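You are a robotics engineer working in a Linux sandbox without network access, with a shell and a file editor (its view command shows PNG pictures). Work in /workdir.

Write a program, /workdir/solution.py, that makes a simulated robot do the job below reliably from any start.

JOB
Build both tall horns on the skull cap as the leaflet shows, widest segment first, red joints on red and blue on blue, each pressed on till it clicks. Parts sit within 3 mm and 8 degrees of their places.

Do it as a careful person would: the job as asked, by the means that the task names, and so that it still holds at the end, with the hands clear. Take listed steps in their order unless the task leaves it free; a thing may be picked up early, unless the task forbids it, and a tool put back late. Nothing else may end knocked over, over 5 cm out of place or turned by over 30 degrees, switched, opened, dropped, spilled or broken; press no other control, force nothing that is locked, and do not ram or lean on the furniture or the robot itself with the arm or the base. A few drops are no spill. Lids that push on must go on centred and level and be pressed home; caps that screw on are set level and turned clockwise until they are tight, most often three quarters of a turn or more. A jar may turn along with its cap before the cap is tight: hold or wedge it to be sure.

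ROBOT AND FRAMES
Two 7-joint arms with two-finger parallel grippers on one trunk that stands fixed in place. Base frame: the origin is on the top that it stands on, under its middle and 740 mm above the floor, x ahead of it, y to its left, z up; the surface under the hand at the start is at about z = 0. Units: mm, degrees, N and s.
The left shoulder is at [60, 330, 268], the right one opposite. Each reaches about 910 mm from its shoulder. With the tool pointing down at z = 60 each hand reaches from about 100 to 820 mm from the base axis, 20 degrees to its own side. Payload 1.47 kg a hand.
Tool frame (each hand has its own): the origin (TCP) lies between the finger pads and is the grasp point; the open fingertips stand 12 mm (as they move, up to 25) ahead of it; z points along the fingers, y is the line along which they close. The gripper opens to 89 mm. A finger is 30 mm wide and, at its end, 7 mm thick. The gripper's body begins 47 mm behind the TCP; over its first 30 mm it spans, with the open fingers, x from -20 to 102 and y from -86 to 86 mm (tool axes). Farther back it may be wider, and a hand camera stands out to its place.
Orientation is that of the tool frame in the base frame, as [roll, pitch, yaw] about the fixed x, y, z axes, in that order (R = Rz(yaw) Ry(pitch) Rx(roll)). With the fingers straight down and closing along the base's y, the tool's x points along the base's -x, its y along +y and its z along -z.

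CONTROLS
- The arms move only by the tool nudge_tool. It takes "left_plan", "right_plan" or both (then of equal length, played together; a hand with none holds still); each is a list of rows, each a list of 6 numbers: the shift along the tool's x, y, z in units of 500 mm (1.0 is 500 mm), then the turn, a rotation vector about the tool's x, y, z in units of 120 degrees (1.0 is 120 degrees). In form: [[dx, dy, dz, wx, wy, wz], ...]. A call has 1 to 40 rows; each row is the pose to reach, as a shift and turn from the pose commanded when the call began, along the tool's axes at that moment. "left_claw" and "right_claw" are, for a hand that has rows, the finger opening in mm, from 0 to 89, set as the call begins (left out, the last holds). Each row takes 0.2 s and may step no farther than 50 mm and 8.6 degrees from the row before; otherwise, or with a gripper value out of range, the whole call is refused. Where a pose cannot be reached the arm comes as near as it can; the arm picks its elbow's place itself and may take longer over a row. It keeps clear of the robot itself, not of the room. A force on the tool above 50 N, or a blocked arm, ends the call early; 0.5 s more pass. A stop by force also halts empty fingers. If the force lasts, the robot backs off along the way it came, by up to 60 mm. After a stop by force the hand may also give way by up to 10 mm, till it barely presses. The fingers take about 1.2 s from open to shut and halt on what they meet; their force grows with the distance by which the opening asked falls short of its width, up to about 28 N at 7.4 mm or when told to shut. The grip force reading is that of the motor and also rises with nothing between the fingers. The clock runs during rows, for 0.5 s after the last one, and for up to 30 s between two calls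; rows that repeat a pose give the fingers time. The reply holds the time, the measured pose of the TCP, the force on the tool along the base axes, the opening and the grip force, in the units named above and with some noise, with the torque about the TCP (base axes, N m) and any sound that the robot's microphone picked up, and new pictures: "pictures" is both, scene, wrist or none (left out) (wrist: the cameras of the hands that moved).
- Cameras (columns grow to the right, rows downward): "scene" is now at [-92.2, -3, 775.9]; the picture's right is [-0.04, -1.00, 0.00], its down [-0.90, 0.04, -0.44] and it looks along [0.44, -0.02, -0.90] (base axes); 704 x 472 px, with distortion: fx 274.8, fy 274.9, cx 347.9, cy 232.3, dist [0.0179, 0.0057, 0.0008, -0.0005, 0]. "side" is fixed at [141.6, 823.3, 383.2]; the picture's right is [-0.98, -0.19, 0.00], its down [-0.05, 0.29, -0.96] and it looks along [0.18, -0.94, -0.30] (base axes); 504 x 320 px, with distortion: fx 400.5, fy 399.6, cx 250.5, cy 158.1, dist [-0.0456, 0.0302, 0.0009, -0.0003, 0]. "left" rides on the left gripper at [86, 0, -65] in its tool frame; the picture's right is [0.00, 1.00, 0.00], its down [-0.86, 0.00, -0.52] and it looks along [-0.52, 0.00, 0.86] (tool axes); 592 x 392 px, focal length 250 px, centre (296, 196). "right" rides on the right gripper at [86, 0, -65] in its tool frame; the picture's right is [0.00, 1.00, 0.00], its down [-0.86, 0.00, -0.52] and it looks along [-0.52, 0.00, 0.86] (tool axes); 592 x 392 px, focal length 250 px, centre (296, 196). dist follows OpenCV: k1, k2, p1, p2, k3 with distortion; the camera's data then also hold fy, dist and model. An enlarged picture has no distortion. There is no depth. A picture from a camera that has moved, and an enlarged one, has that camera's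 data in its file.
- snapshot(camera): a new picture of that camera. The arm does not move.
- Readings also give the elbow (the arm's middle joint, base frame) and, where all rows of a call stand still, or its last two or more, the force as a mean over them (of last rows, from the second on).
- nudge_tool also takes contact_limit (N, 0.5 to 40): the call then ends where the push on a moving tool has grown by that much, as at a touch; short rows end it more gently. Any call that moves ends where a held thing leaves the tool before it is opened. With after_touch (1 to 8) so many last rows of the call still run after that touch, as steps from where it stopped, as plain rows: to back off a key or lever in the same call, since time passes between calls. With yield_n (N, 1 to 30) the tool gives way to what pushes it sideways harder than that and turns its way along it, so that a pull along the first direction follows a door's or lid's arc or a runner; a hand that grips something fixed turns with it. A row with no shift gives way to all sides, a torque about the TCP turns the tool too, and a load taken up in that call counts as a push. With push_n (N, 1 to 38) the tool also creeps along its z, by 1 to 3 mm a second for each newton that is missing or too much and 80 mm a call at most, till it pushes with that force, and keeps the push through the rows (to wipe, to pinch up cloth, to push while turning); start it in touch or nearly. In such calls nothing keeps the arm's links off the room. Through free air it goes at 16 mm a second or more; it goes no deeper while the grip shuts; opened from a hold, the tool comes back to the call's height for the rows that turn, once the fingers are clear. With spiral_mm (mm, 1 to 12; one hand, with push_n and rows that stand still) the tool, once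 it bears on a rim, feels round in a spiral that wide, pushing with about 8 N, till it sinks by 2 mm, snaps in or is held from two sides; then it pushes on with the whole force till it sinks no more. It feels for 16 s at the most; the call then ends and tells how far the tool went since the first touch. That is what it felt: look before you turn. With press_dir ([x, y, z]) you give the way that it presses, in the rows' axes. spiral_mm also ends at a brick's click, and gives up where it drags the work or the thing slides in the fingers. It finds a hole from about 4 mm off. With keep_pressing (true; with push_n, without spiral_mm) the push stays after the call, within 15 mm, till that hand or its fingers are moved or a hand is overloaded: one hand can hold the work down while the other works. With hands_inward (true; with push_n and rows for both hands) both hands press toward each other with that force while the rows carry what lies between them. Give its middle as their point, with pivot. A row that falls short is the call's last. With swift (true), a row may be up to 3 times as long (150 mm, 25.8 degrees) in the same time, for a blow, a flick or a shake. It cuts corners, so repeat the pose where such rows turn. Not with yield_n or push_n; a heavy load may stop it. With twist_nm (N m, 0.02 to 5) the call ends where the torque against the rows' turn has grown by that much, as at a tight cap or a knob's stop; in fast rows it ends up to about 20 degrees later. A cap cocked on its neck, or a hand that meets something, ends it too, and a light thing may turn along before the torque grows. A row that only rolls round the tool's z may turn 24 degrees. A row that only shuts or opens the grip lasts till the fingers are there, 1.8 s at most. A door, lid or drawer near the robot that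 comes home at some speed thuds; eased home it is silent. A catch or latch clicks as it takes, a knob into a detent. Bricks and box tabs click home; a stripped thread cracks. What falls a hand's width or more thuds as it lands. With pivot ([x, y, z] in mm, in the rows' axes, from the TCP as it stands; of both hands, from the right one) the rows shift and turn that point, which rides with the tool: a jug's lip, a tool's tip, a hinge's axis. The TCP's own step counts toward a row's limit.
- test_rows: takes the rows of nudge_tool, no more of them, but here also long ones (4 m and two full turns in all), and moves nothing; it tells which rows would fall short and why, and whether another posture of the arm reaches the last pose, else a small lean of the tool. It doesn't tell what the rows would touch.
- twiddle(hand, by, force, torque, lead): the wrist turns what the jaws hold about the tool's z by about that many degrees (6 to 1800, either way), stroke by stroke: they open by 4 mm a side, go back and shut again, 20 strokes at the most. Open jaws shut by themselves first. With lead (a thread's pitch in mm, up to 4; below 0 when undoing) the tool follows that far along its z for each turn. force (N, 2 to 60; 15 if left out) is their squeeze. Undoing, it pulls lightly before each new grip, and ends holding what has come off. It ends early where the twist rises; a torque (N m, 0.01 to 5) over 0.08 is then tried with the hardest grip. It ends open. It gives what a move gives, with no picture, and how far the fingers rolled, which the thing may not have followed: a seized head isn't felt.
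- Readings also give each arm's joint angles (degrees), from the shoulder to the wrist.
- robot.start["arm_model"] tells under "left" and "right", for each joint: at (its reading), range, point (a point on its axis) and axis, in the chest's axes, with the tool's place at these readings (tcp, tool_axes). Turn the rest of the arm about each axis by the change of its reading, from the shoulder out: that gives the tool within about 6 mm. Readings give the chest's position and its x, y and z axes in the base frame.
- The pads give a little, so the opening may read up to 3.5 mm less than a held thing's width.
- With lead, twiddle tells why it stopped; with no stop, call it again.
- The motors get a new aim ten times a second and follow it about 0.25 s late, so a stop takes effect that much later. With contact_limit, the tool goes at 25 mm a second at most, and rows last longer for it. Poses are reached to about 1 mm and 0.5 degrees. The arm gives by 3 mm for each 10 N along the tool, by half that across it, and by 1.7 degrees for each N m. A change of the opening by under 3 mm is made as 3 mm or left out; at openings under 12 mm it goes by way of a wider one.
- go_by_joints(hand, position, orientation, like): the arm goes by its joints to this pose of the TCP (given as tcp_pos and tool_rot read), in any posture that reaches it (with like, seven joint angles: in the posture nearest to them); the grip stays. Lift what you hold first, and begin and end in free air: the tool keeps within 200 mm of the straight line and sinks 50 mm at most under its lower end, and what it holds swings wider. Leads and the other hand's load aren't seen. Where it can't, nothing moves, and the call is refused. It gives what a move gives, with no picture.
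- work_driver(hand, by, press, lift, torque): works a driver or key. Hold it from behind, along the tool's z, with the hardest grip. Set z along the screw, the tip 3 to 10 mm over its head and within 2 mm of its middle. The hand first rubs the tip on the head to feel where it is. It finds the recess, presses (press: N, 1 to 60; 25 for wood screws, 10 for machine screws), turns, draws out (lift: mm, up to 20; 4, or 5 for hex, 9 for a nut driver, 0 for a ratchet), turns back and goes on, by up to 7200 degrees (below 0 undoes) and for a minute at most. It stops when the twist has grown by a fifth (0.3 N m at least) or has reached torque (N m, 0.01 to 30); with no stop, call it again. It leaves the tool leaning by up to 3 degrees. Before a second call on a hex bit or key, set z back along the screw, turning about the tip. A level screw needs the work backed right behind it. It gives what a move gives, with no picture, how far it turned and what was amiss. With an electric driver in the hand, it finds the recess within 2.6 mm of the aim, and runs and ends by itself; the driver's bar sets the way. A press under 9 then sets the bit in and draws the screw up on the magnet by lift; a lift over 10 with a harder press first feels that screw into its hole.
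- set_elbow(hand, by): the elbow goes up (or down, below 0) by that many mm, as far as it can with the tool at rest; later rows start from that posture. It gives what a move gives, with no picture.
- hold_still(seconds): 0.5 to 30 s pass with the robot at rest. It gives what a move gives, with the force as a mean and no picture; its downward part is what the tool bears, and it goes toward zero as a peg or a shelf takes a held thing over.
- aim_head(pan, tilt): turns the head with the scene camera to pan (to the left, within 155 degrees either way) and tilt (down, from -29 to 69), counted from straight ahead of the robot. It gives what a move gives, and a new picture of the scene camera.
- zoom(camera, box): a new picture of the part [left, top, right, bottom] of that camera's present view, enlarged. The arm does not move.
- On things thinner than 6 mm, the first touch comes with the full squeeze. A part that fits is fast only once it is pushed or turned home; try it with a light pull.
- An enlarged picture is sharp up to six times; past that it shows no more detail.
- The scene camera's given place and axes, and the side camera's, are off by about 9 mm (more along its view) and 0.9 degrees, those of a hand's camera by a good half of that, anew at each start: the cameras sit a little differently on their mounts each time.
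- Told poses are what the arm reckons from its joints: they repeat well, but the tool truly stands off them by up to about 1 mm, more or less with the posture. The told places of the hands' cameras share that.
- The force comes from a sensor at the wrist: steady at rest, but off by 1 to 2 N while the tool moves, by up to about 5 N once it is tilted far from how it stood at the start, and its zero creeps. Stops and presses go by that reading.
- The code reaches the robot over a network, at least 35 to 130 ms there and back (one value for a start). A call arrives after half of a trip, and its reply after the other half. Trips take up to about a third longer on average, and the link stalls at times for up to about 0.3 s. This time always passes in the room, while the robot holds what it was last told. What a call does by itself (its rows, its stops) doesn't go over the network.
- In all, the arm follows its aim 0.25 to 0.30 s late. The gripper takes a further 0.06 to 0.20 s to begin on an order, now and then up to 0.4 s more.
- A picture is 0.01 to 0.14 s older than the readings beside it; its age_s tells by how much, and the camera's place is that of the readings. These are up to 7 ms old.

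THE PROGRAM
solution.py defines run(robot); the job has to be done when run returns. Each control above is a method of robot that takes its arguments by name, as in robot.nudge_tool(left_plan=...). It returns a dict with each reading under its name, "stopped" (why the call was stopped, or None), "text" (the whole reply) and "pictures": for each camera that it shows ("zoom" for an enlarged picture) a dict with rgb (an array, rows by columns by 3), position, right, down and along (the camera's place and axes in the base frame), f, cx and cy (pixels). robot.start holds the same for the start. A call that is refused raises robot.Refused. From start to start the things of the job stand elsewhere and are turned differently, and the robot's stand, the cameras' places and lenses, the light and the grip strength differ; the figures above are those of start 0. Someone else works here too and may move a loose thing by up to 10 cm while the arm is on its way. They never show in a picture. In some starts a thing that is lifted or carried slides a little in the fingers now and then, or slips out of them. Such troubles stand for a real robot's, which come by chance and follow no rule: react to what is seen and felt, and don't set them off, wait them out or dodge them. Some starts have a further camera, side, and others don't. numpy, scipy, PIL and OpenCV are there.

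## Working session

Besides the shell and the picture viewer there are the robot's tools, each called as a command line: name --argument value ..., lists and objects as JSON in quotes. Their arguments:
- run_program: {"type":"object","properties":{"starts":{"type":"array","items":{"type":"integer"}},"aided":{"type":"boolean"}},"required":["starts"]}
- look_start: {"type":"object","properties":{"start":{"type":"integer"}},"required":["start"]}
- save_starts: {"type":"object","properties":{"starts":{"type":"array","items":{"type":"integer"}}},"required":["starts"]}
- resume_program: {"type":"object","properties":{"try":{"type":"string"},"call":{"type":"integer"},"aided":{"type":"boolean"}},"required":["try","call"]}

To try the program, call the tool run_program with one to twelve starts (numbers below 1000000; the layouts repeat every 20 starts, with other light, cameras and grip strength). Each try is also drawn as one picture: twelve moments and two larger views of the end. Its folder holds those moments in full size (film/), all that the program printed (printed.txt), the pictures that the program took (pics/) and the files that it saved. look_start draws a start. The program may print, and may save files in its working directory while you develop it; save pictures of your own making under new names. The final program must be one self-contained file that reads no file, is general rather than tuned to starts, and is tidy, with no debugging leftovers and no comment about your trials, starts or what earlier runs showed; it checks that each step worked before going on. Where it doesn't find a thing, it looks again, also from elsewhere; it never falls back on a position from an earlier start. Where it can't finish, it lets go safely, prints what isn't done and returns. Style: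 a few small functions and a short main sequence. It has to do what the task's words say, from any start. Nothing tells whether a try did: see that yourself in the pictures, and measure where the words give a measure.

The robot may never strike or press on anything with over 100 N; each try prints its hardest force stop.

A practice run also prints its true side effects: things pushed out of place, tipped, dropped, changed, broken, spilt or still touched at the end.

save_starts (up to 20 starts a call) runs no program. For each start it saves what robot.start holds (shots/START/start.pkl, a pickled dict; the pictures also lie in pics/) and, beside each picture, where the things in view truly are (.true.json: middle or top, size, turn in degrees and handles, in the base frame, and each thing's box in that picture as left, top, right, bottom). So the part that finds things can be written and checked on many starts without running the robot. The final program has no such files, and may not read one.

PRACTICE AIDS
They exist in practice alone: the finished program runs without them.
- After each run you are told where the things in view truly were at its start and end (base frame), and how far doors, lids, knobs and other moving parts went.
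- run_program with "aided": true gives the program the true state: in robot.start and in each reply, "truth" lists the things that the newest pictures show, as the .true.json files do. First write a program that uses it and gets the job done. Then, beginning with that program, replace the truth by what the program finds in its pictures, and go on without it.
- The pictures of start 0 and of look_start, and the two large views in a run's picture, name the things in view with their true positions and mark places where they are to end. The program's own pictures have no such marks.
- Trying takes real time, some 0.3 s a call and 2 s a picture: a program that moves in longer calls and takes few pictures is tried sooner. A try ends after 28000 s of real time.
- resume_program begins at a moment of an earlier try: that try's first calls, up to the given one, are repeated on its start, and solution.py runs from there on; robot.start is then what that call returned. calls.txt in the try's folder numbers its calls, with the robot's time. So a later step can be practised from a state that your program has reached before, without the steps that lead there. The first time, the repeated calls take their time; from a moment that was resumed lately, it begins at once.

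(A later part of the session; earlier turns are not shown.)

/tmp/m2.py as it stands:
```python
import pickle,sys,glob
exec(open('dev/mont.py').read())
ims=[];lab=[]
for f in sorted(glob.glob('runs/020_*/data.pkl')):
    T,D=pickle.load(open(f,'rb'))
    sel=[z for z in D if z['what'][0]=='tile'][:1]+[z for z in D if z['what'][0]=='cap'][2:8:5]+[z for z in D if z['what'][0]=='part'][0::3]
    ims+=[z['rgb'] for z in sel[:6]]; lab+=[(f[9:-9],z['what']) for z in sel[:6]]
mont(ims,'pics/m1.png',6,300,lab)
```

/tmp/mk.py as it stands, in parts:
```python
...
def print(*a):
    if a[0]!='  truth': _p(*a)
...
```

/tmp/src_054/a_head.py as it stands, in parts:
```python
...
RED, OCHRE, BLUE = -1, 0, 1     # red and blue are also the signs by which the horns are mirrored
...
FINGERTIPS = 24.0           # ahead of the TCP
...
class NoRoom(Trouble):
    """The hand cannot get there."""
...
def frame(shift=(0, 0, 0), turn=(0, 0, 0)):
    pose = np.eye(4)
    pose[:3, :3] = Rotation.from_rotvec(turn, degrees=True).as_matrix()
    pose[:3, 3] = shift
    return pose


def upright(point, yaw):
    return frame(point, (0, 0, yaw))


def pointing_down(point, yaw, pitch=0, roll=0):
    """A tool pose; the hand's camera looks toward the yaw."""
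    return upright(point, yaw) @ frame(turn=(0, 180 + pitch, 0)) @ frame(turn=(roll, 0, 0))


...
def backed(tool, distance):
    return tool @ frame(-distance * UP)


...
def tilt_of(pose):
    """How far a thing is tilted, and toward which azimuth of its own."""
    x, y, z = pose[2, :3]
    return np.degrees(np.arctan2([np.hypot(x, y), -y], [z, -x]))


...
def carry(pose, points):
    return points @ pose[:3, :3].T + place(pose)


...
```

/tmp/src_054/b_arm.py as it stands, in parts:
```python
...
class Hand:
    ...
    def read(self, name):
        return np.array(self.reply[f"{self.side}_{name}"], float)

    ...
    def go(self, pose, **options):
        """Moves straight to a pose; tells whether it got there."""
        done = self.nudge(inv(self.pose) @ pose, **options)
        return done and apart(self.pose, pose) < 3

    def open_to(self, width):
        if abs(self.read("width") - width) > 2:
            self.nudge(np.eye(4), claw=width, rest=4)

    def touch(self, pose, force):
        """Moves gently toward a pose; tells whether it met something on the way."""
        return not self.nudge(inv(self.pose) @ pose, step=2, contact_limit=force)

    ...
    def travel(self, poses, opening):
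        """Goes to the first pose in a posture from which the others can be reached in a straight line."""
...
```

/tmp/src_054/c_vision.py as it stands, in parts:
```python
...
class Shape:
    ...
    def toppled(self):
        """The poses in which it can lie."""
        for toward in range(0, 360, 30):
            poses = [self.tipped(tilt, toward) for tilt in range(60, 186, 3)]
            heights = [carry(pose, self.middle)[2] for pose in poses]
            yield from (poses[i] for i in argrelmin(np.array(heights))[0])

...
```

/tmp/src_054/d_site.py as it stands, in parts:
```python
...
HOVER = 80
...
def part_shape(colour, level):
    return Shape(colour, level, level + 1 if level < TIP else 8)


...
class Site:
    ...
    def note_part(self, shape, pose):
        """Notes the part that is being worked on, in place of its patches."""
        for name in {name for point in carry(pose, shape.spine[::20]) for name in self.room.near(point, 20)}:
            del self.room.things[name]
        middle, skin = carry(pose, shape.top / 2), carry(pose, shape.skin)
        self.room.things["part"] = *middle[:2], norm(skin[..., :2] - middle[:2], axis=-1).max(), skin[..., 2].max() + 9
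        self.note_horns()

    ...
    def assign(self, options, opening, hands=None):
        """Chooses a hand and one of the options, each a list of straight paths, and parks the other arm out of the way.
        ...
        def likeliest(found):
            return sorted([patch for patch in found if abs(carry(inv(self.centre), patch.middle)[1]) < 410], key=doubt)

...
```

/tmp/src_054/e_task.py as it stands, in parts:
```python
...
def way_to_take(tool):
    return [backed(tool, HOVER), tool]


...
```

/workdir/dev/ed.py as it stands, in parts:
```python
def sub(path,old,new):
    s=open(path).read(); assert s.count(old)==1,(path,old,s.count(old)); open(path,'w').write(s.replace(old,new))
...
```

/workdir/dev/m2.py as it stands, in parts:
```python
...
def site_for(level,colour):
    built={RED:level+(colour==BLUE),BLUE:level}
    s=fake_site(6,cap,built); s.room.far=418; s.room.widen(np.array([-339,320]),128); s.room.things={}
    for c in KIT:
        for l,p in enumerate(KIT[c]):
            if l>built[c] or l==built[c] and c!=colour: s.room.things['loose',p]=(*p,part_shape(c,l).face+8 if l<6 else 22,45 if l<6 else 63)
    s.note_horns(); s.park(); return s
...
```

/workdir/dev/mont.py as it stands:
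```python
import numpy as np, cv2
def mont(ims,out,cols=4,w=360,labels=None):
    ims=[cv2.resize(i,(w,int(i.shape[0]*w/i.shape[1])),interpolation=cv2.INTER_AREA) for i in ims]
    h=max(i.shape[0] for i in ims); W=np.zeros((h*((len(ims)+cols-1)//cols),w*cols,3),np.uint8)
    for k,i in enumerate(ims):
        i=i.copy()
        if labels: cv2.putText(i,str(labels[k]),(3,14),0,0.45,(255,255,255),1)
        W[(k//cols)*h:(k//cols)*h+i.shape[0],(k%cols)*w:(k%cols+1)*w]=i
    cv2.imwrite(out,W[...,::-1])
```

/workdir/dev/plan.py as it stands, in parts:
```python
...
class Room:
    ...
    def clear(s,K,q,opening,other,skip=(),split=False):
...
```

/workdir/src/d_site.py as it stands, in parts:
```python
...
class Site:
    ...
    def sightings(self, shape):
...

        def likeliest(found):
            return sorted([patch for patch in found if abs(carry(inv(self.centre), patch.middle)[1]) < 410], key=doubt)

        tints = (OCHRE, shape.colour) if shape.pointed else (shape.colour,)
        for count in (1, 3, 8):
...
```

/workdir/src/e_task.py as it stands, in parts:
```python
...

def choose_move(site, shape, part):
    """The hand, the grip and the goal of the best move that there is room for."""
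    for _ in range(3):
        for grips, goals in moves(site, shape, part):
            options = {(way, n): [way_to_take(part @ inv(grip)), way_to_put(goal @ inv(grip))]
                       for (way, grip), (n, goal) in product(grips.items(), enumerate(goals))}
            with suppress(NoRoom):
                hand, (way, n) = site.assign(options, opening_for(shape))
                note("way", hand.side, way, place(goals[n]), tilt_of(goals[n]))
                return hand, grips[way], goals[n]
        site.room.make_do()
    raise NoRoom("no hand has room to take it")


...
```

```bash
cd /workdir && grep -n -A40 "PART 6 -1" runs/054_start111/notes.txt | cut -c1-220
```

```text
230:[543] PART 6 -1 
231-[550] locate [ 471.4   34.5   36.2] [ 448.9   40.9   20. ] -40.52 [ 101.7 -145.9] 0.34 [ 26.4] | true [261.0, 36.0, 73.0] yaw err -130.5 tilt 0 z [55.0, 91.0]
232-[550] TROUBLE no hand has room to take it 
233-[554] sighted 1.61 
234-[557] joint [ 1.5  0.9 -0. ] [ 0. -0. -0.] 0.46 
235-[562] joint [-0.3 -1.4 -0. ] [-0. -0.  0.] 0.38 
236-[562] follow [ 1.2 -0.7  0. ] -0.35 
237-[568] locate [ 471.8   34.8   36.2] [ 449.4   39.3   19.9] -39.20 [  99.2 -146.3] 0.35 [ 27.8] | true [261.0, 36.0, 73.0] yaw err -129.2 tilt 0 z [55.0, 91.0]
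238-[568] TROUBLE no hand has room to take it 
239-[572] sighted 1.52 
240-[575] joint [ 1.   0.9 -0. ] [-0. -0. -0.] 0.46 
241-[579] joint [ 0.1 -1.3 -0. ] [ 0.  0.  0.] 0.45 
242-[579] follow [-0.  -0.3  0. ] 0.06 
243-[585] locate [ 471.4   34.6   36.2] [ 448.8   40.4   19.6] -40.29 [  99.5 -147.5] 0.35 [ 29.9] | true [261.0, 36.0, 73.0] yaw err -130.3 tilt 0 z [55.0, 91.0]
244-[585] TROUBLE no hand has room to take it 
245-[589] sighted 1.35 
246-[592] joint [ 1.   1.2 -0. ] [ 0.  0.  0.] 0.44 
247-[596] joint [ 0.1 -1.1 -0. ] [-0.  0. -0.] 0.47 
248-[596] follow [-0.  -0.2  0. ] 0.10 
249-[602] locate [ 279.6  182.2   36.2] [ 278.6  185.1    9.3] 54.51 [   0.1 -115.3] 0.56 [ 28.1] | true [283.0, 182.0, 36.0] yaw err -0.5 tilt 0 z [9.0, 63.0]
250-[602] way left (0, 0, 1) [ 287.    85.9  217.2] [   0. -180.] 
251-[606] pick left high [ 278.7  184.8    9.3] 55.47 [   0.1 -110.8] 0.65 0.66 | true [283.0, 182.0, 36.0] yaw err 0.5 tilt 0 z [9.0, 63.0]
252-[608] pick left close [ 278.7  184.9    9.4] 55.39 [   0.1 -107.5] 0.63 0.66 | true [283.0, 182.0, 36.0] yaw err 0.4 tilt 0 z [9.0, 63.0]
253-[611] pick left between the fingers [ 278.6  185.     9.6] 55.38 [   0.1 -115.3] 0.50 0.63 | true [283.0, 182.0, 36.0] yaw err 0.4 tilt 0 z [9.0, 63.0]
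254-[614]   in hand [ 0.4 -0.  -0. ] [-0.   0.   0.1] 0.53 | true [283.0, 182.0, 116.0] yaw err 0.4 tilt 0 z [89.0, 143.0]
255-[614]   in hand [ 0.8 -0.8 -1.1] [-0.6 -0.3  0.3] 0.64 | true [283.0, 182.0, 116.0] yaw err 0.7 tilt 0 z [89.0, 143.0]
256-[618]   in hand [-0. -0.  0.] [-0.  0.  0.] 0.64 | true [292.0, 86.0, 325.0] yaw err 0.7 tilt 1 z [298.0, 352.0]
257-[618]   in hand [-0.  -0.1  0. ] [-0.6 -0.3  0. ] 0.64 | true [292.0, 86.0, 325.0] yaw err 0.7 tilt 1 z [298.0, 352.0]
258-[619] joint [ 0.7  0.1 -0. ] [ 0.  0. -0.] 0.58 
259-[621]   in hand [-0.1  0.1  0. ] [-0.  0.  0.] 0.58 | true [291.0, 87.0, 265.0] yaw err 0.0 tilt 1 z [238.0, 292.0]
260-[621]   in hand [ 1.  -1.6 -0.1] [ 0.6  0.  -0.4] 0.57 | true [291.0, 87.0, 265.0] yaw err -0.4 tilt 1 z [238.0, 292.0]
261-[623] touch [-0.2 -0.7  5.7] [ 0.1  0.1  0.3] 
262-[628] eased [ 0.3 -1.4  4.9] False 
263-[629] SNAP between [-0.3, -0.1, 0.6] [-5.4, 10.5, 31.4]
264-[630] pressed [ 0.5 -3.1 -4.4] True 
265-[633] sits [ 0.  -0.3  0. ] [ 0.   0.  -0.2] 0.61 | true [293.0, 87.0, 244.0] yaw err -0.0 tilt 0 z [217.0, 271.0]
266-[633] PART 6 1 
267-[640] locate [ 198.9 -181.8   36.2] [ 197.4 -180.8    8.9] -92.89 [  0.  -97.6] 0.57 [ 31.] | true [201.0, -182.0, 36.0] yaw err 1.1 tilt 0 z [9.0, 63.0]
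268-[642] way left (0, 0, -1) [ 287.  -107.9  217.2] [   0. -180.] 
269-[646] pick left high [ 195.4 -180.4    8.9] -92.81 [  0.  -84.7] 0.74 0.75 | true [201.0, -182.0, 36.0] yaw err 1.2 tilt 0 z [9.0, 63.0]
270-[648] pick left close [ 195.3 -180.2    8.9] -93.32 [  0.  -63.2] 0.61 0.56 | true [201.0, -182.0, 36.0] yaw err 0.7 tilt 0 z [9.0, 63.0]
```

```bash
cd /workdir && sed -n 266,292p runs/054_start112/notes.txt | cut -c1-200; awk '$1>=636 && $1<=690' runs/054_start112/log.txt | grep -v zoom | cut -c1-330 | head -60; ls runs/054_start112 runs/054_start112/film
```

```text
[626] PART 6 1 
[634] locate [ 197.9 -181.4   36.7] [ 195.4 -179.8    9.6] -95.98 [   0.2 -118.8] 0.65 [ 43.5] | true [201.0, -181.0, 36.0] yaw err -2.0 tilt 0 z [9.0, 63.0]
[636] way left (0, 0, 1) [ 284.5 -107.1  217.7] [   0. -180.] 
[640] pick left high [ 196.  -180.     9.6] -93.80 [   0.2 -119.6] 0.59 0.60 | true [201.0, -181.0, 36.0] yaw err 0.2 tilt 0 z [9.0, 63.0]
[642] pick left close [ 197.1 -180.6    9.5] -92.86 [   0.2 -118.6] 0.53 0.60 | true [201.0, -181.0, 36.0] yaw err 1.1 tilt 0 z [9.0, 63.0]
[645] pick left between the fingers [ 197.1 -180.7    9.5] -93.14 [   0.2 -117.7] 0.51 0.53 | true [201.0, -181.0, 36.0] yaw err 0.9 tilt 0 z [9.0, 63.0]
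[647] EVENT ['stopped in row 5 (left hand): the held thing left the tool; the commanded pose is now the measured one']
[647] TROUBLE it slipped out of the fingers 
[652] sighted inf 
[652] follow [ 0. -0.  0.] 0.00 
[655] on peg? [-0.6  1.1  0.8] 0.16 
[662] locate [ 185.1 -226.3   36.7] [ 190.6 -231.7   19.2] 14.81 [ 115.4 -138. ] 0.36 [ 39.] | true [203.0, -254.0, 11.0] yaw err -7.2 tilt 119 z [-18.0, 40.0]
[669] locate [ 185.1 -226.3   36.7] [ 193.9 -235.4    9.7] 75.20 [  0.1  72.5] 0.44 [ 50.9] | true [203.0, -254.0, 11.0] yaw err 53.2 tilt 119 z [-18.0, 40.0]
[675] locate [ 185.2 -226.3   36.7] [ 190.5 -230.6   19.8] 21.74 [ 118.  -100.4] 0.48 [ 29.9] | true [203.0, -254.0, 11.0] yaw err -0.3 tilt 119 z [-18.0, 40.0]
[675] way right (84, 180) [ 307.3 -270.7   14. ] [  24.6 -100.4] 
[679] pick right high [ 191.3 -230.5   20. ] 21.71 [ 118.1 -100.4] 0.55 0.57 | true [203.0, -254.0, 11.0] yaw err -0.3 tilt 119 z [-18.0, 40.0]
[681] pick right close [ 191.5 -231.1   20. ] 21.68 [ 118.1 -100.4] 0.50 0.61 | true [203.0, -254.0, 11.0] yaw err -0.3 tilt 119 z [-18.0, 40.0]
[684] pick right between the fingers [ 191.5 -231.2   19.8] 21.56 [ 118.2 -100.4] 0.49 0.61 | true [203.0, -254.0, 11.0] yaw err -0.4 tilt 119 z [-18.0, 40.0]
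[687]   in hand [-0.7  0.2 -0.5] [-0.3 -1.4 -0.1] 0.21 | true [201.0, -254.0, 92.0] yaw err 4.2 tilt 119 z [63.0, 120.0]
[687]   in hand [ 1.5 -0.1  0.6] [-2.4 -4.4  1.7] 0.50 | true [201.0, -254.0, 92.0] yaw err 0.6 tilt 119 z [63.0, 120.0]
[688] EVENT ['stopped (right hand): the held thing left the tool; the commanded pose is now the measured one']
[688] TROUBLE it slipped out of the fingers 
[692] sighted inf 
[692] follow [ 0. -0.  0.] 0.00 
[696] on peg? [-0.3  1.8  0.7] 0.30 
[716] locate [ 175.6 -336.7   36.7] [ 156.1 -319.7   18.1] 30.52 [120.4 -99.1] 0.45 [ 16.] | true [173.0, -340.0, 11.0] yaw err -1.5 tilt 119 z [-18.0, 40.0]
[716] TROUBLE no hand has room to take it 
636 go_by_joints {'hand': 'right', 'position': [358.8, -330.0, 437.0], 'like': [0.0, -30.0, 0.0, 110.0, 0.0, 100.0, -90.0], 'orientation': [180.0, 0.0, 90.0]} -> 922.5 [358.3, -330.1, 437.0] [179.9, 0.0, 90.2] F [0.8, -0.4, -0.3] M [0.04, 0.13, -0.01] w 88.8 q [2, -30, -1, 110, 0, 100, -90] []
637 go_by_joints {'hand': 'left', 'position': [198.7, -76.2, 346.8], 'like': [28.1, -14.2, 53.8, 111.3, -22.3, 81.1, -97.5], 'orientation': [169.1, 32.0, 174.3]} -> 925.5 [198.9, -76.3, 345.9] [169.2, 32.2, 174.3] F [-0.1, -0.4, -0.3] M [0.02, -0.05, 0.0] w 36.8 q [28, -14, 54, 112, -23, 81, -97] []
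638 go_by_joints {'hand': 'left', 'position': [197.0, -181.4, 117.1], 'like': [52.8, 20.2, 24.1, 112.1, -10.8, 49.7, -132.0], 'orientation': [-180.0, 0.2, 145.5]} -> 927.0 [197.1, -181.9, 117.5] [179.8, 0.1, 145.3] F [-0.6, -0.2, -0.2] M [0.0, -0.09, -0.02] w 36.8 q [53, 20, 24, 112, -11, 50, -132] []
639 nudge_tool {'left_plan': [0.3, 0.4, 0.4, 0.2, -0.1, -0.2, 4]} -> 928.4 [196.9, -180.4, 116.5] [-179.7, 0.5, 145.8] F [-0.5, -0.2, -0.4] M [0.01, -0.08, -0.03] w 36.8 q [53, 20, 24, 113, -10, 49, -132] []
641 nudge_tool {'left_plan': [-1.2, -0.4, 16.9, -0.3, 0.3, -1.8, 3]} -> 929.8 [197.6, -181.4, 100.2] [179.8, 0.0, 147.4] F [-0.1, -0.1, -0.4] M [-0.03, -0.04, -0.02] w 36.8 q [54, 22, 23, 112, -12, 48, -130] []
643 nudge_tool {'left_plan': [-1.4, -0.0, 0.6, 0.2, -0.2, -1.2, 3]} -> 931.1 [198.6, -182.3, 99.0] [-179.8, 0.3, 148.4] F [-0.3, 0.0, 0.1] M [-0.04, -0.06, -0.03] w 36.8 q [54, 22, 23, 113, -12, 47, -129] []
644 nudge_tool {'contact_limit': 6, 'left_plan': [-0.0, 0.4, 61.9, -0.2, 0.1, -0.2, 32]} -> 938.2 [199.5, -182.6, 37.7] [-180.0, 0.2, 148.6] F [-0.1, 0.0, -0.2] M [-0.03, -0.02, -0.02] w 36.8 q [55, 29, 21, 114, -16, 40, -126] []
646 nudge_tool {'left_plan': [0.0, 0.0, 0.0, 0.0, 0.0, 0.0, 5], 'left_claw': 0.0} -> 940.6 [199.7, -182.6, 36.7] [-180.0, 0.2, 148.6] F [-0.3, -0.1, -0.4] M [0.0, -0.07, -0.01] w 20.8 q [55, 29, 21, 114, -16, 40, -126] []
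647 nudge_tool {'left_plan': [-0.3, -0.0, -80.0, 0.0, 0.0, 0.0, 5]} -> 942.3 [199.4, -182.4, 116.8] [-180.0, 0.2, 148.7] F [-0.3, 0.0, -0.4] M [-0.02, -0.07, -0.03] w 0.0 q [52, 21, 25, 112, -11, 50, -129] ['stopped in row 5 (left hand): the held thing left the tool; the commanded pose is now the measured one']
648 nudge_tool {'left_plan': [0.0, 0.0, 0.0, 0.0, 0.0, 0.0, 5], 'left_claw': 36.53702714150624} -> 944.5 [199.4, -182.4, 116.7] [-180.0, 0.2, 148.7] F [-0.4, -0.1, -0.3] M [-0.02, -0.08, -0.03] w 36.8 q [52, 21, 25, 112, -11, 50, -129] []
649 go_by_joints {'hand': 'left', 'position': [165.9, -130.5, 440.3], 'like': [57.5, -6.5, 20.0, 91.4, -2.4, 85.0, -123.0], 'orientation': [-174.3, 9.1, 159.8]} -> 947.1 [166.7, -130.5, 441.2] [-174.1, 9.4, 159.8] F [-0.5, 0.0, -0.1] M [-0.03, -0.1, -0.01] w 36.8 q [57, -7, 20, 92, -2, 85, -123] []
650 go_by_joints {'hand': 'left', 'position': [358.8, 330.0, 437.0], 'like': [0.0, -30.0, 0.0, 110.0, 0.0, 100.0, -90.0], 'orientation': [180.0, 0.0, -90.0]} -> 949.9 [359.2, 328.8, 437.0] [180.0, -0.1, -90.1] F [-0.4, -0.2, 0.0] M [-0.01, -0.07, -0.03] w 36.8 q [-1, -30, 0, 110, 0, 100, -90] []
653 go_by_joints {'hand': 'right', 'position': [304.5, -114.6, 351.7], 'like': [6.5, -33.4, 24.8, 123.6, 13.3, 87.4, -63.0], 'orientation': [180.0, 0.0, 90.0]} -> 952.3 [304.3, -114.8, 352.4] [179.9, 0.1, 89.9] F [0.7, -0.2, -0.3] M [0.02, 0.11, 0.0] w 88.8 q [7, -33, 25, 124, 13, 87, -63] []
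654 nudge_tool {'right_plan': [0.2, 0.2, 0.7, 0.1, 0.1, -0.1, 4]} -> 954.5 [304.4, -114.9, 351.4] [179.9, 0.1, 89.9] F [0.8, -0.3, -0.2] M [0.04, 0.13, -0.01] w 88.8 q [7, -33, 25, 124, 13, 87, -63] []
656 go_by_joints {'hand': 'right', 'position': [358.8, -330.0, 437.0], 'like': [0.0, -30.0, 0.0, 110.0, 0.0, 100.0, -90.0], 'orientation': [180.0, 0.0, 90.0]} -> 956.9 [359.4, -328.3, 436.5] [-179.9, 0.1, 89.9] F [0.9, -0.1, -0.3] M [0.01, 0.13, -0.02] w 88.8 q [1, -30, 0, 110, 0, 100, -89] []
659 go_by_joints {'hand': 'right', 'position': [188.1, -269.9, 178.4], 'like': [4.5, -50.4, 43.1, 159.2, 6.0, 89.6, 30.2], 'orientation': [144.2, 6.6, -6.2]} -> 962.2 [188.1, -269.5, 178.6] [144.3, 6.6, -6.2] F [0.9, -0.1, -0.3] M [-0.02, 0.15, -0.13] w 88.8 q [4, -51, 43, 159, 6, 90, 30] []
660 go_by_joints {'hand': 'right', 'position': [185.1, -205.6, 114.0], 'like': [13.9, -58.9, 46.9, 170.2, 28.6, 72.0, 117.0], 'orientation': [180.0, -15.0, -90.0]} -> 964.7 [185.1, -206.1, 113.9] [-179.9, -15.2, -90.2] F [0.8, -0.3, -0.2] M [0.03, 0.14, -0.04] w 88.8 q [14, -59, 47, 170, 28, 72, 118] []
661 nudge_tool {'right_plan': [-0.4, -0.0, -0.2, -0.0, -0.2, -0.2, 4]} -> 966.1 [184.9, -205.4, 113.9] [-179.9, -14.6, -89.6] F [0.9, -0.3, -0.2] M [0.04, 0.14, -0.05] w 88.8 q [14, -59, 46, 170, 28, 72, 117] []
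663 go_by_joints {'hand': 'right', 'position': [199.3, -250.5, 181.5], 'like': [-0.3, -44.8, 18.8, 158.2, 15.1, 88.9, 33.3], 'orientation': [167.3, 19.6, -28.4]} -> 973.9 [199.1, -250.4, 181.4] [167.4, 19.5, -28.6] F [0.9, -0.2, -0.3] M [0.02, 0.16, -0.05] w 88.8 q [0, -45, 18, 158, 15, 89, 34] []
664 go_by_joints {'hand': 'right', 'position': [358.8, -330.0, 437.0], 'like': [0.0, -30.0, 0.0, 110.0, 0.0, 100.0, -90.0], 'orientation': [180.0, 0.0, 90.0]} -> 977.1 [359.0, -330.4, 437.0] [-180.0, -0.2, 90.1] F [0.8, -0.3, -0.3] M [0.03, 0.12, -0.01] w 88.8 q [2, -30, -1, 110, 0, 100, -90] []
667 go_by_joints {'hand': 'right', 'position': [199.8, -241.0, 114.0], 'like': [-11.9, -63.6, 30.9, 175.6, 38.7, 79.8, -147.0], 'orientation': [180.0, -15.0, 135.0]} -> 979.6 [200.0, -240.9, 114.0] [179.7, -14.9, 135.1] F [1.0, -0.3, 0.0] M [0.02, 0.15, 0.02] w 88.8 q [-8, -62, 27, 176, 36, 78, -144] []
668 nudge_tool {'right_plan': [0.1, -0.2, 0.0, 0.3, 0.1, 0.1, 4]} -> 981.1 [200.0, -240.9, 114.0] [-179.9, -15.3, 135.0] F [1.0, -0.3, -0.1] M [0.03, 0.15, 0.02] w 88.8 q [-8, -61, 27, 176, 36, 77, -144] []
670 go_by_joints {'hand': 'right', 'position': [358.8, -330.0, 437.0], 'like': [0.0, -30.0, 0.0, 110.0, 0.0, 100.0, -90.0], 'orientation': [180.0, 0.0, 90.0]} -> 987.1 [359.0, -330.1, 437.3] [179.8, -0.1, 90.0] F [0.9, 0.0, -0.1] M [-0.01, 0.14, -0.01] w 88.8 q [1, -30, -1, 110, 0, 100, -90] []
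673 go_by_joints {'hand': 'right', 'position': [204.5, -245.6, 111.9], 'like': [-0.4, -51.0, 11.1, 174.9, 25.5, 70.8, 39.0], 'orientation': [180.0, 20.0, -45.0]} -> 990.9 [205.1, -245.7, 111.3] [-180.0, 20.1, -45.1] F [0.9, 0.0, -0.3] M [-0.01, 0.13, 0.04] w 88.8 q [0, -51, 11, 175, 25, 70, 39] []
674 nudge_tool {'right_plan': [-0.7, 0.4, -0.4, -0.0, 0.1, -0.1, 4]} -> 992.3 [203.7, -246.0, 111.9] [180.0, 20.1, -44.9] F [0.8, -0.1, 0.0] M [0.0, 0.11, 0.02] w 88.8 q [0, -51, 11, 175, 25, 71, 39] []
676 nudge_tool {'right_plan': [0.0, 0.0, 0.0, 0.0, 0.0, 0.0, 5], 'right_claw': 36.53702714150624} -> 999.4 [203.9, -246.0, 112.3] [179.9, 20.2, -45.0] F [0.8, -0.1, -0.2] M [0.01, 0.12, 0.03] w 36.8 q [0, -51, 11, 175, 25, 71, 39] []
677 go_by_joints {'hand': 'right', 'position': [224.2, -291.3, 106.2], 'like': [-34.3, -34.3, 17.4, 168.8, 32.5, 75.2, 24.0], 'orientation': [180.0, 34.0, -63.3]} -> 1000.9 [224.6, -291.3, 106.2] [180.0, 34.1, -63.4] F [0.7, 0.0, -0.2] M [-0.01, 0.09, 0.05] w 36.8 q [-33, -34, 16, 169, 32, 75, 24] []
678 nudge_tool {'right_plan': [-0.1, 0.3, 0.1, -0.0, 0.1, -0.1, 4]} -> 1002.3 [224.6, -291.2, 106.2] [180.0, 34.0, -63.3] F [0.7, 0.0, -0.2] M [-0.01, 0.1, 0.06] w 36.8 q [-33, -34, 16, 169, 32, 75, 25] []
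680 nudge_tool {'right_plan': [0.1, -0.4, 46.3, 0.0, -0.1, 0.0, 4]} -> 1003.9 [212.7, -267.9, 67.8] [180.0, 34.0, -63.3] F [0.9, -0.2, 0.0] M [0.01, 0.1, 0.07] w 36.8 q [-28, -30, 20, 174, 40, 65, 24] []
682 nudge_tool {'right_plan': [0.8, -0.4, -0.6, 0.0, -0.1, 0.1, 3]} -> 1005.2 [213.7, -268.7, 67.9] [180.0, 34.0, -63.3] F [0.8, -0.2, 0.0] M [0.01, 0.09, 0.06] w 36.8 q [-28, -30, 20, 174, 39, 65, 24] []
683 nudge_tool {'contact_limit': 6, 'right_plan': [-0.2, 0.1, 33.6, 0.0, -0.1, 0.1, 18]} -> 1009.4 [205.0, -251.4, 39.8] [180.0, 34.0, -63.3] F [0.8, -0.3, 0.0] M [0.03, 0.09, 0.07] w 36.8 q [-24, -24, 23, 177, 47, 57, 22] []
685 nudge_tool {'right_plan': [0.0, 0.0, 0.0, 0.0, 0.0, 0.0, 5], 'right_claw': 0.0} -> 1012.0 [205.3, -251.5, 40.0] [180.0, 34.0, -63.3] F [0.9, -0.3, 0.3] M [0.05, 0.09, 0.07] w 18.0 q [-24, -24, 23, 177, 47, 57, 22] []
686 nudge_tool {'right_plan': [-44.7, 0.0, -66.3, 0.0, 0.0, 0.0, 5]} -> 1013.6 [204.5, -252.4, 120.2] [179.9, 34.4, -63.5] F [0.8, -0.4, -0.2] M [0.03, 0.1, 0.04] w 18.0 q [-25, -46, 16, 173, 36, 81, 32] []
688 go_by_joints {'hand': 'right', 'position': [177.4, -314.8, 127.5], 'like': [11.3, -46.3, 40.2, 170.0, 1.7, 81.2, 12.4], 'orientation': [144.7, 21.4, 13.2]} -> 1019.8 [166.5, -308.6, 117.3] [150.2, 23.5, 1.7] F [1.1, -0.4, -0.4] M [0.02, 0.19, -0.17] w 0.0 q [4, -42, 37, 169, 6, 81, 15] ['stopped (right hand): the held thing 
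689 nudge_tool {'right_plan': [0.0, 0.0, 0.0, 0.0, 0.0, 0.0, 5], 'right_claw': 36.53702714150624} -> 1022.0 [166.5, -308.7, 117.2] [150.2, 23.5, 1.6] F [1.0, -0.3, -0.3] M [0.02, 0.17, -0.16] w 36.8 q [4, -42, 37, 169, 6, 81, 15] []
690 go_by_joints {'hand': 'right', 'position': [358.8, -330.0, 437.0], 'like': [0.0, -30.0, 0.0, 110.0, 0.0, 100.0, -90.0], 'orientation': [180.0, 0.0, 90.0]} -> 1024.9 [358.7, -330.5, 437.7] [180.0, -0.1, 89.8] F [1.0, -0.3, -0.4] M [0.03, 0.17, -0.01] w 36.8 q [2, -30, -1, 110, 0, 100, -89] []
runs/054_start112:
calls.txt
data.pkl
film
film.png
log.txt
notes.txt
pics
printed.txt
solution.py

runs/054_start112/film:
00_0s.png
01_43s.png
02_97s.png
03_143s.png
04_228s.png
05_350s.png
06_535s.png
07_698s.png
08_861s.png
09_1005s.png
10_1247s.png
11_1465s.png
```

```bash
cd /workdir && cat dev/boot.py dev/m2.py dev/m3.py dev/mock2.py dev/resume.py dev/rest.py dev/ed.py mk.sh; grep -h -E "EVENT" runs/05[0-4]*/notes.txt runs/04*/notes.txt | cut -c1-120 | sort | uniq -c | sort -rn | head -50
```

```text
import pickle,glob,json,time,sys
for f in ('src/a_head','src/b_arm','src/c_vision','src/d_site','src/e_task','dev/mont','dev/mock2'): exec(open('/workdir/'+f+'.py').read())
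np.set_printoptions(suppress=True,precision=2,linewidth=190)
NOMINAL=frame((86, 0, -65), (0, -31.2, 0)) @ frame(turn=(0, 0, 90))
def note(*a,truth=None): print(*a)
def overlay(pic,shape,pose,im=None):
    im=pic.rgb.clip(0,255).astype(np.uint8) if im is None else im
    P,_=shape.edges(carry(inv(pose),place(pic.camera)))
    for p in pic.project(carry(pose,P)): cv2.circle(im,(int(p[0]*8),int(p[1]*8)),9,(0,255,0),-1,cv2.LINE_AA,3)
    return im
def load(run):
    D={}
    for z in pickle.load(open(glob.glob(f'/workdir/runs/{run}*/data.pkl')[0],'rb')):
        z['rgb']=cv2.imdecode(z['rgb'],1)[...,::-1].copy(); D[z['n']]=z
    return D
def pic(z): return Picture(z,z['camera'])
def fake_site(start,cap,built,tiles=None):
    s=Site.__new__(Site); s.robot=Mock(start); s.room=Room()
    r,l=s.hands=[Hand(s.robot,k,s.room) for k in ('right','left')]; r.other,l.other=l,r
    s.cap=cap; s.board=cap[2,3]-46; s.built=built; s.centre=cap; s.tried=Counter(); s.vacated=None
    if tiles:
        s.correction=tiles[0]['camera']
        s.survey=lambda:[pic(t) for t in tiles]
    return s
exec(open('/workdir/dev/boot.py').read())
def note(*a,truth=None): pass
D=load('049_start6')
cap=upright((260.5,-10,55.4),0)
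KIT={RED:[(365,230),(274,281),(194,164),(363,320),(195,254),(361,144),(283,183)],BLUE:[(275,-300),(361,-161),(361,-339),(278,-210),(366,-255),(194,-274),(200,-181)]}
def site_for(level,colour):
    built={RED:level+(colour==BLUE),BLUE:level}
    s=fake_site(6,cap,built); s.room.far=418; s.room.widen(np.array([-339,320]),128); s.room.things={}
    for c in KIT:
        for l,p in enumerate(KIT[c]):
            if l>built[c] or l==built[c] and c!=colour: s.room.things['loose',p]=(*p,part_shape(c,l).face+8 if l<6 else 22,45 if l<6 else 63)
    s.note_horns(); s.park(); return s
if __name__=='__main__':
  rng=np.random.default_rng(int(sys.argv[1]))
  for i in range(int(sys.argv[2])):
    level=int(rng.choice(eval(sys.argv[3]))); colour=int(rng.choice([RED,BLUE])); sh=part_shape(colour,level)
    s=site_for(level,colour)
    T=list(sh.toppled()); down=np.degrees(np.arctan2(sh.top[1],sh.top[0]))
    side=[p for p in T if tilt_of(p)[0]<130]
    pick_=rng.random()
    rest=max(side,key=lambda p:tilt_of(p)[0]) if pick_<.5 else min(side,key=lambda p:tilt_of(p)[0]) if pick_<.85 or level>2 else T[[tilt_of(p)[0]>140 for p in T].index(True)]
    while True:
        pt=np.array([rng.uniform(150,400),-colour*rng.uniform(140,350),9.4])
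        if s.room.space_at(pt)>sh.radii[0]+5: break
    part=upright(pt,rng.uniform(0,360))@rest
    line=f'L{level} c{colour} at {pt[:2].round()} tilt {tilt_of(part)[0]:.0f} head {np.degrees(np.arctan2(part[1,2],part[0,2])):.0f}:'
    for step in range(4):
        s.note_part(sh,part); t=time.time()
        try: hand,grip,goal=choose_move(s,sh,part)
        except NoRoom: line+=f' NOROOM {time.time()-t:.0f}s'; break
        sl=lambda p:tilt_of(p@inv(grip)@frame(turn=(180,0,0)))[0]
        line+=f' [{hand.side} slants {sl(part):.0f}/{sl(goal):.0f} -> tilt {tilt_of(goal)[0]:.0f} at {place(goal)[:2].round()} {time.time()-t:.0f}s]'
        if tilt_of(goal)[0]<45: break
        part=goal
    print(line,flush=True)
main=__name__=='__main__'; __name__='x'
exec(open('/workdir/dev/m2.py').read())
def case(rng,levels):
    level=int(rng.choice(levels)); colour=int(rng.choice([RED,BLUE])); sh=part_shape(colour,level)
    s=site_for(level,colour)
    T=list(sh.toppled())
    side=[p for p in T if tilt_of(p)[0]<130]
    pick_=rng.random()
    rest=max(side,key=lambda p:tilt_of(p)[0]) if pick_<.5 else min(side,key=lambda p:tilt_of(p)[0]) if pick_<.85 or level>2 else T[[tilt_of(p)[0]>140 for p in T].index(True)]
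    while True:
        pt=np.array([rng.uniform(150,400),-colour*rng.uniform(140,350),9.4])
        if s.room.space_at(pt)>sh.radii[0]+5: break
    return s,sh,upright(pt,rng.uniform(0,360))@rest
if main:
  for i in range(int(sys.argv[1]),int(sys.argv[2])):
    rng=np.random.default_rng(i)
    s,sh,part=case(rng,eval(sys.argv[3]))
    line=f'{i} L{sh.level} c{sh.colour} at {place(part)[:2].round()} tilt {tilt_of(part)[0]:.0f}:'
    for step in range(4):
        s.note_part(sh,part); t=time.time(); stage='choose'
        try:
            hand,grip,goal=choose_move(s,sh,part)
            sl=lambda p:tilt_of(p@inv(grip)@frame(turn=(180,0,0)))[0]
            line+=f' [{hand.side[0]} {sl(part):.0f}/{sl(goal):.0f} -> {tilt_of(goal)[0]:.0f}'
            stage='to pick'; hand.open_to(opening_for(sh)); hand.travel([backed(part @ inv(grip), HOVER), part @ inv(grip)], opening_for(sh))
            hand.go(part@inv(grip)); hand.grip=grip; hand.open_to(2*sh.radii[0]); del s.room.things['part']; hand.shift(HOVER*UP,step=20)
            stage='carry'; n=len(s.robot.log); q0=hand.read('joint angles'); carry_over(hand,sh,goal); line+=f' stops {len(s.robot.log)-n}'
            hand.go(tool_for(hand,goal)); let_go(hand,sh); s.note_part(sh,goal)
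            stage='park'; s.park(); line+=f' {time.time()-t:.0f}s]'
        except Trouble as e:
            line+=f' FAIL {stage} {e} {time.time()-t:.0f}s'
            if stage=='carry':
                q,c=hand.stations([tool_for(hand,goal,HOVER),tool_for(hand,goal)],opening_for(sh),hand.other.balls()); line+=f' from {q0.round()} to {q[c.argmax()].round()} {c.max():.0f}'
            break
        if tilt_of(goal)[0]<50: break
        part=goal
    print(line,flush=True)
import pickle, json, time
class Mock:
    class Refused(Exception): pass
    def __init__(s,i):
        s.start=pickle.load(open(f'shots/{i}/start.pkl','rb')); s.K={k:Arm(k) for k in ('left','right')}
        s.q={k:np.array(s.start[k+'_joint angles']) for k in s.K}; s.log=[]; s.w={k:89 for k in s.K}
    def reply(s):
        r=dict(stopped=None,text='',clock=0,truth=[])
        for k in s.K:
            p,R=s.K[k].forward(s.q[k])[2:]
            r.update({k+'_tcp_pos':list(p),k+'_tool_rot':Rotation.from_matrix(R).as_euler('xyz',degrees=True),k+'_joint angles':list(s.q[k]),k+'_wrist_force':[0,0,0],k+'_moment':0,k+'_width':s.w[k],k+'_grasp_force':0})
        return r
    def go_by_joints(s,hand,position,orientation,like): s.q[hand]=np.array(like); s.log.append((hand[0],np.round(like).astype(int).tolist(),np.round(position).astype(int).tolist())); return s.reply()
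    def nudge_tool(s,**a):
        for k in s.K:
            if k+'_claw' in a: s.w[k]=a[k+'_claw']
            if k+'_plan' in a:
                p,R=s.K[k].forward(s.q[k])[2:]; P=np.eye(4); P[:3,:3]=R; P[:3,3]=p
                for row in a[k+'_plan']:
                    row=np.array(row); N=s.K[k].postures(P@frame(row[:3]*500,row[3:]*120))
                    s.q[k]=N[distances(s.q[k][None],N).argmin()]
        return s.reply()
"""usage: python dev/resume.py RUN CALL RED BLUE body.py -> solution.py that restores the site's state"""
import sys,os
exec(open('/workdir/dev/boot.py').read())
run_,call,red,blue,body=sys.argv[1:6]
run0=os.environ.get("CAL",run_); D=load(run0); folder=glob.glob(f"/workdir/runs/{run0}*")[0]
names={}
for l in open(folder+'/log.txt'):
    p=l.split()
    if len(p)>3 and p[1]=='zoom': names[int(p[0])]=p[3].strip("',")
mounts={}
for n,z in D.items():
    if names[n]!='scene' and norm(place(z['camera'])-[86,0,-65])<15: mounts[names[n]]=z['camera'].tolist()
corr=[z['camera'].tolist() for n,z in D.items() if names[n]=='scene' and n<=int(call)][-1]
import re
l=[l for l in open(folder+'/notes.txt') if '] cap [' in l][-1]
v=[float(x) for x in re.findall(r'-?\d+\.?\d*',l.split('cap')[1])]
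state=f'''
def restored(robot):
    s=Site.__new__(Site); s.robot,s.room=robot,Room()
    r,l=s.hands=[Hand(robot,k,s.room) for k in ('right','left')]; r.other,l.other=l,r
    M={mounts}
    for h in s.hands: h.mount=np.array(M[h.side])
    data=robot.aim_head(pan=0,tilt=64)["pictures"]["scene"]
    camera=np.r_[np.transpose([data[key] for key in ("right", "down", "along", "position")]), [[0, 0, 0, 1]]]
    s.head,s.correction=Picture(data,camera),np.array({corr})
    s.cap=upright({v[:3]},{v[3]}); s.board={v[2]}-46; s.built={{RED:{red},BLUE:{blue}}}; s.tried=Counter(); s.vacated=None; s.centre=s.cap
    s.room.far=s.cap[0,3]+157; s.room.widen(s.cap[1,3]+np.array([-325,330]),128); s.room.things={{}}; s.note_horns()
    return s
'''
src=''.join(open(f'/workdir/src/{f}.py').read() for f in ('a_head','b_arm','c_vision','d_site','e_task'))
open('/workdir/solution.py','w').write(src+state+open(body).read()+open('/workdir/dev/log.py').read())
def run(robot):
    site=restored(robot)
    todo=[(c,l) for l in range(7) for c in (RED,BLUE) if l>=site.built[c]][:COUNT]
    for c,l in todo:
        try: add(site,part_shape(c,l))
        except Trouble as t: print("TROUBLE",t); break
    site.park()
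COUNT=14
def sub(path,old,new):
    s=open(path).read(); assert s.count(old)==1,(path,old,s.count(old)); open(path,'w').write(s.replace(old,new))
def between(path,a,b,new):
    s=open(path).read(); i=s.index(a); j=s.index(b,i); open(path,'w').write(s[:i]+new+s[j:])
A,B,C,D,E=['/workdir/src/'+f+'.py' for f in ('a_head','b_arm','c_vision','d_site','e_task')]
cd /workdir; cat src/a_head.py src/b_arm.py src/c_vision.py src/d_site.py src/e_task.py dev/log.py > solution.py && python -m py_compile solution.py && rm -rf __pycache__
      1 [92] EVENT ['stopped in row 5 (left hand): the held thing left the tool; the commanded pose is now the measured one']
      1 [688] EVENT ['stopped (right hand): the held thing left the tool; the commanded pose is now the measured one']
      1 [647] EVENT ['stopped in row 5 (left hand): the held thing left the tool; the commanded pose is now the measured one']
      1 [620] EVENT ['heard: thud', 'stopped (left hand): the held thing left the tool; the commanded pose is now the measured o
      1 [345] EVENT ['heard: thud', 'stopped (left hand): the held thing left the tool; the commanded pose is now the measured o
      1 [327] EVENT ['stopped in row 5 (left hand): the held thing left the tool; the commanded pose is now the measured one']
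      1 [249] EVENT ['stopped in row 6 (left hand): the held thing left the tool; the commanded pose is now the measured one']
      1 [22] EVENT ['stopped (right hand): the held thing left the tool; the commanded pose is now the measured one']
```

```bash
cd /workdir && nproc && free -g | head -2 && python - <<'E'
exec(open('dev/ed.py').read())
sub(D,'''        def likeliest(found):
            return sorted([patch for patch in found if abs(carry(inv(self.centre), patch.middle)[1]) < 410], key=doubt)
''','''        def likeliest(found):
            return sorted([patch for patch in found if patch.middle[0] < self.room.far + 15
                           and abs(carry(inv(self.centre), patch.middle)[1]) < 410], key=doubt)
''')
sub(E,'''def choose_move(site, shape, part):
''','''def rake(site, shape, part):
    """Pushes a part toward open ground with the side of the shut fingers."""
    middle, options = carry(part, shape.middle), {}
    side = np.sign(carry(inv(site.centre), middle)[1])
    x, y, _ = carry(site.centre, np.array([30, 200 * side, 0])) - middle
    for turn, yaw, pitch in product((0, 45, -45), (90, -90), (0, 20, -20, 35, -35, 45, -45)):
        way = upright((*middle[:2], site.board), np.degrees(np.arctan2(y, x)) + turn)
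        tips = carry(inv(way) @ part, shape.skin)[..., 0].min() - 14, 0, 2 + abs(pitch) / 4
        start = backed(pointing_down(tips, yaw, pitch), FINGERTIPS)
        options[turn, yaw, pitch] = [way_to_take(way @ frame((shift, 0, 0)) @ start) for shift in (0, 60)]
    del site.room.things["part"]
    hand, option = site.assign(options, 0)
    note("rake", hand.side, option)
    first, last = options[option]
    hand.open_to(0)
    hand.travel(first, 0)
    hand.go(backed(first[1], 55), rest=2)
    if not hand.touch(first[1], 4):
        hand.touch(last[1], 5)
    hand.go(backed(hand.pose, HOVER), step=20)


def choose_move(site, shape, part):
''')
sub(E,'''    raise NoRoom("no hand has room to take it")
''','''    rake(site, shape, part)
    raise NoRoom("no hand had room to take it where it was")
''')
E
cat > dev/m4.py <<'E'
main=__name__=='__main__'; __name__='x'
import os; os.environ['OMP_NUM_THREADS']='1'; os.environ['OPENBLAS_NUM_THREADS']='1'
exec(open('/workdir/dev/m2.py').read())
LOG=[]
def note(*a,truth=None): LOG.append(a)
def one(level,colour,pt,rng):
    sh=part_shape(colour,level); s=site_for(level,colour)
    T=list(sh.toppled()); side=[p for p in T if tilt_of(p)[0]<130]
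    rest=max(side,key=lambda p:tilt_of(p)[0]) if rng.random()<.6 else min(side,key=lambda p:tilt_of(p)[0])
    part=upright(pt,rng.uniform(0,360))@rest
    s.note_part(sh,part); LOG.clear(); t=time.time()
    try: choose_move(s,sh,part); return 'ok'
    except NoRoom as e:
        return 'RAKE'+str(LOG[-1][1:]) if 'where it was' in str(e) else 'STUCK '+str(e)+str([l[1:] for l in LOG])
if main:
    level=int(sys.argv[1]); rng=np.random.default_rng(level)
    for x,y in eval(sys.argv[2]):
        z=9.4 if 140<x<412 and -395<y<375 else 0
        print(level,(x,y),[one(level,BLUE if y<0 else RED,(x,y,z),rng) for _ in range(int(sys.argv[3]))],flush=True)
E
time python dev/m4.py 6 "[(165,-330),(150,-280),(150,-370),(180,-360)]" 3
```

```text
2
               total        used        free      shared  buff/cache   available
Mem:               3           0           3           0           0           3
6 (165, -330) ['ok', 'ok', "RAKE('right', (45, 90, -35))"]
6 (150, -280) ["RAKE('right', (45, 90, -35))", "RAKE('right', (45, 90, -35))", "RAKE('right', (45, 90, -35))"]
6 (150, -370) ["RAKE('right', (45, 90, -35))", 'ok', "RAKE('right', (45, 90, -35))"]
6 (180, -360) ["RAKE('right', (45, 90, -35))", "RAKE('right', (45, 90, -35))", 'ok']
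real	1m23.991s
user	1m19.251s
sys	0m3.903s
```

```bash
cd /workdir && (python dev/m4.py 6 "[(125,-300),(125,-220),(125,-120),(135,-400),(250,-400),(330,-410),(400,-380),(405,-300),(405,-150),(400,0),(160,0),(175,-60),(260,-135),(340,-70)]" 2 > /tmp/m4a.txt 2>&1 &) ; (python dev/m4.py 3 "[(125,-300),(150,-330),(125,-220),(125,-120),(135,-400),(250,-400),(330,-410),(400,-380),(400,-300),(400,-150),(395,0),(160,0),(170,-60),(260,-145),(350,-70)]" 2 > /tmp/m4b.txt 2>&1 &); python dev/resume.py 054_start112 690 7 6 dev/rest.py; sed -n 688,693p runs/054_start112/calls.txt | cut -c1-150
```

```text
688 1019.8 s go_by_joints
689 1022.0 s nudge_tool
690 1024.9 s go_by_joints
691 1025.0 s zoom
692 1025.1 s zoom
693 1027.5 s nudge_tool
```

resume_program --try "054_start112" --call 690 --aided true

```text
start 112: the program ran to its end; ended at 1169 s after 82 calls; force stops 0; side effects: none; picture: runs/055_start112/film.png
truly, at the start (base frame, mm): red-jointed horn segment middle [365.0, 230.0, 27.0], turned -81.0 degrees; red-jointed horn segment middle [274.0, 281.0, 27.0], turned -62.0 degrees; red-jointed horn segment middle [194.0, 164.0, 27.0], turned -71.0 degrees; red-jointed horn segment middle [363.0, 320.0, 26.0], turned -109.0 degrees; red-jointed horn segment middle [195.0, 254.0, 26.0], turned -104.0 degrees; red-jointed horn segment middle [361.0, 144.0, 26.0], turned -64.0 degrees; red-jointed horn tip middle [283.0, 183.0, 36.0], turned -125.0 degrees; blue-jointed horn segment middle [275.0, -300.0, 27.0], turned -67.0 degrees; blue-jointed horn segment middle [361.0, -161.0, 27.0], turned -69.0 degrees; blue-jointed horn segment middle [361.0, -339.0, 27.0], turned -92.0 degrees; blue-jointed horn segment middle [278.0, -210.0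, 26.0], turned -104.0 degrees; blue-jointed horn segment middle [366.0, -255.0, 26.0], turned -105.0 degrees; blue-jointed horn segment middle [194.0, -274.0, 26.0], turned -107.0 degrees; blue-jointed horn tip middle [200.0, -181.0, 36.0], turned -94.0 degrees; tall horn leaflet middle [536.0, 8.0, 133.0], turned -87.0 degrees; skull cap middle [260.0, -10.0, 37.0], turned -90.0 degrees
truly, at the end (base frame, mm): red-jointed horn segment middle [261.0, 36.0, 73.0], turned -93.0 degrees; red-jointed horn segment middle [262.0, 40.0, 100.0], turned -93.0 degrees; red-jointed horn segment middle [265.0, 47.0, 127.0], turned -90.0 degrees; red-jointed horn segment middle [317.0, 165.0, 29.0], turned -89.0 degrees; red-jointed horn segment middle [270.0, 150.0, 19.0], turned 78.0 degrees; red-jointed horn segment middle [395.0, 167.0, 16.0], turned -58.0 degrees; red-jointed horn tip middle [372.0, 111.0, 21.0], turned -64.0 degrees; blue-jointed horn segment middle [261.0, -56.0, 73.0], turned -91.0 degrees; blue-jointed horn segment middle [262.0, -59.0, 100.0], turned -91.0 degrees; blue-jointed horn segment middle [265.0, -66.0, 127.0], turned -90.0 degrees; blue-jointed horn segment middle [269.0, -77.0, 153.0], turned -90.0 degrees; blue-jointed horn segment middle [274.0, -90.0, 180.0], turned -92.0 degrees; blue-jointed horn segment middle [281.0, -101.0, 207.0], turned -91.0 degrees; blue-jointed horn tip middle [292.0, -107.0, 244.0], turned -93.0 degrees; bath lid middle [296.0, 500.0, 42.0], turned -90.0 degrees
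blue tip: it has been moved; beginning anew
calls 82 clock 1169.2
```

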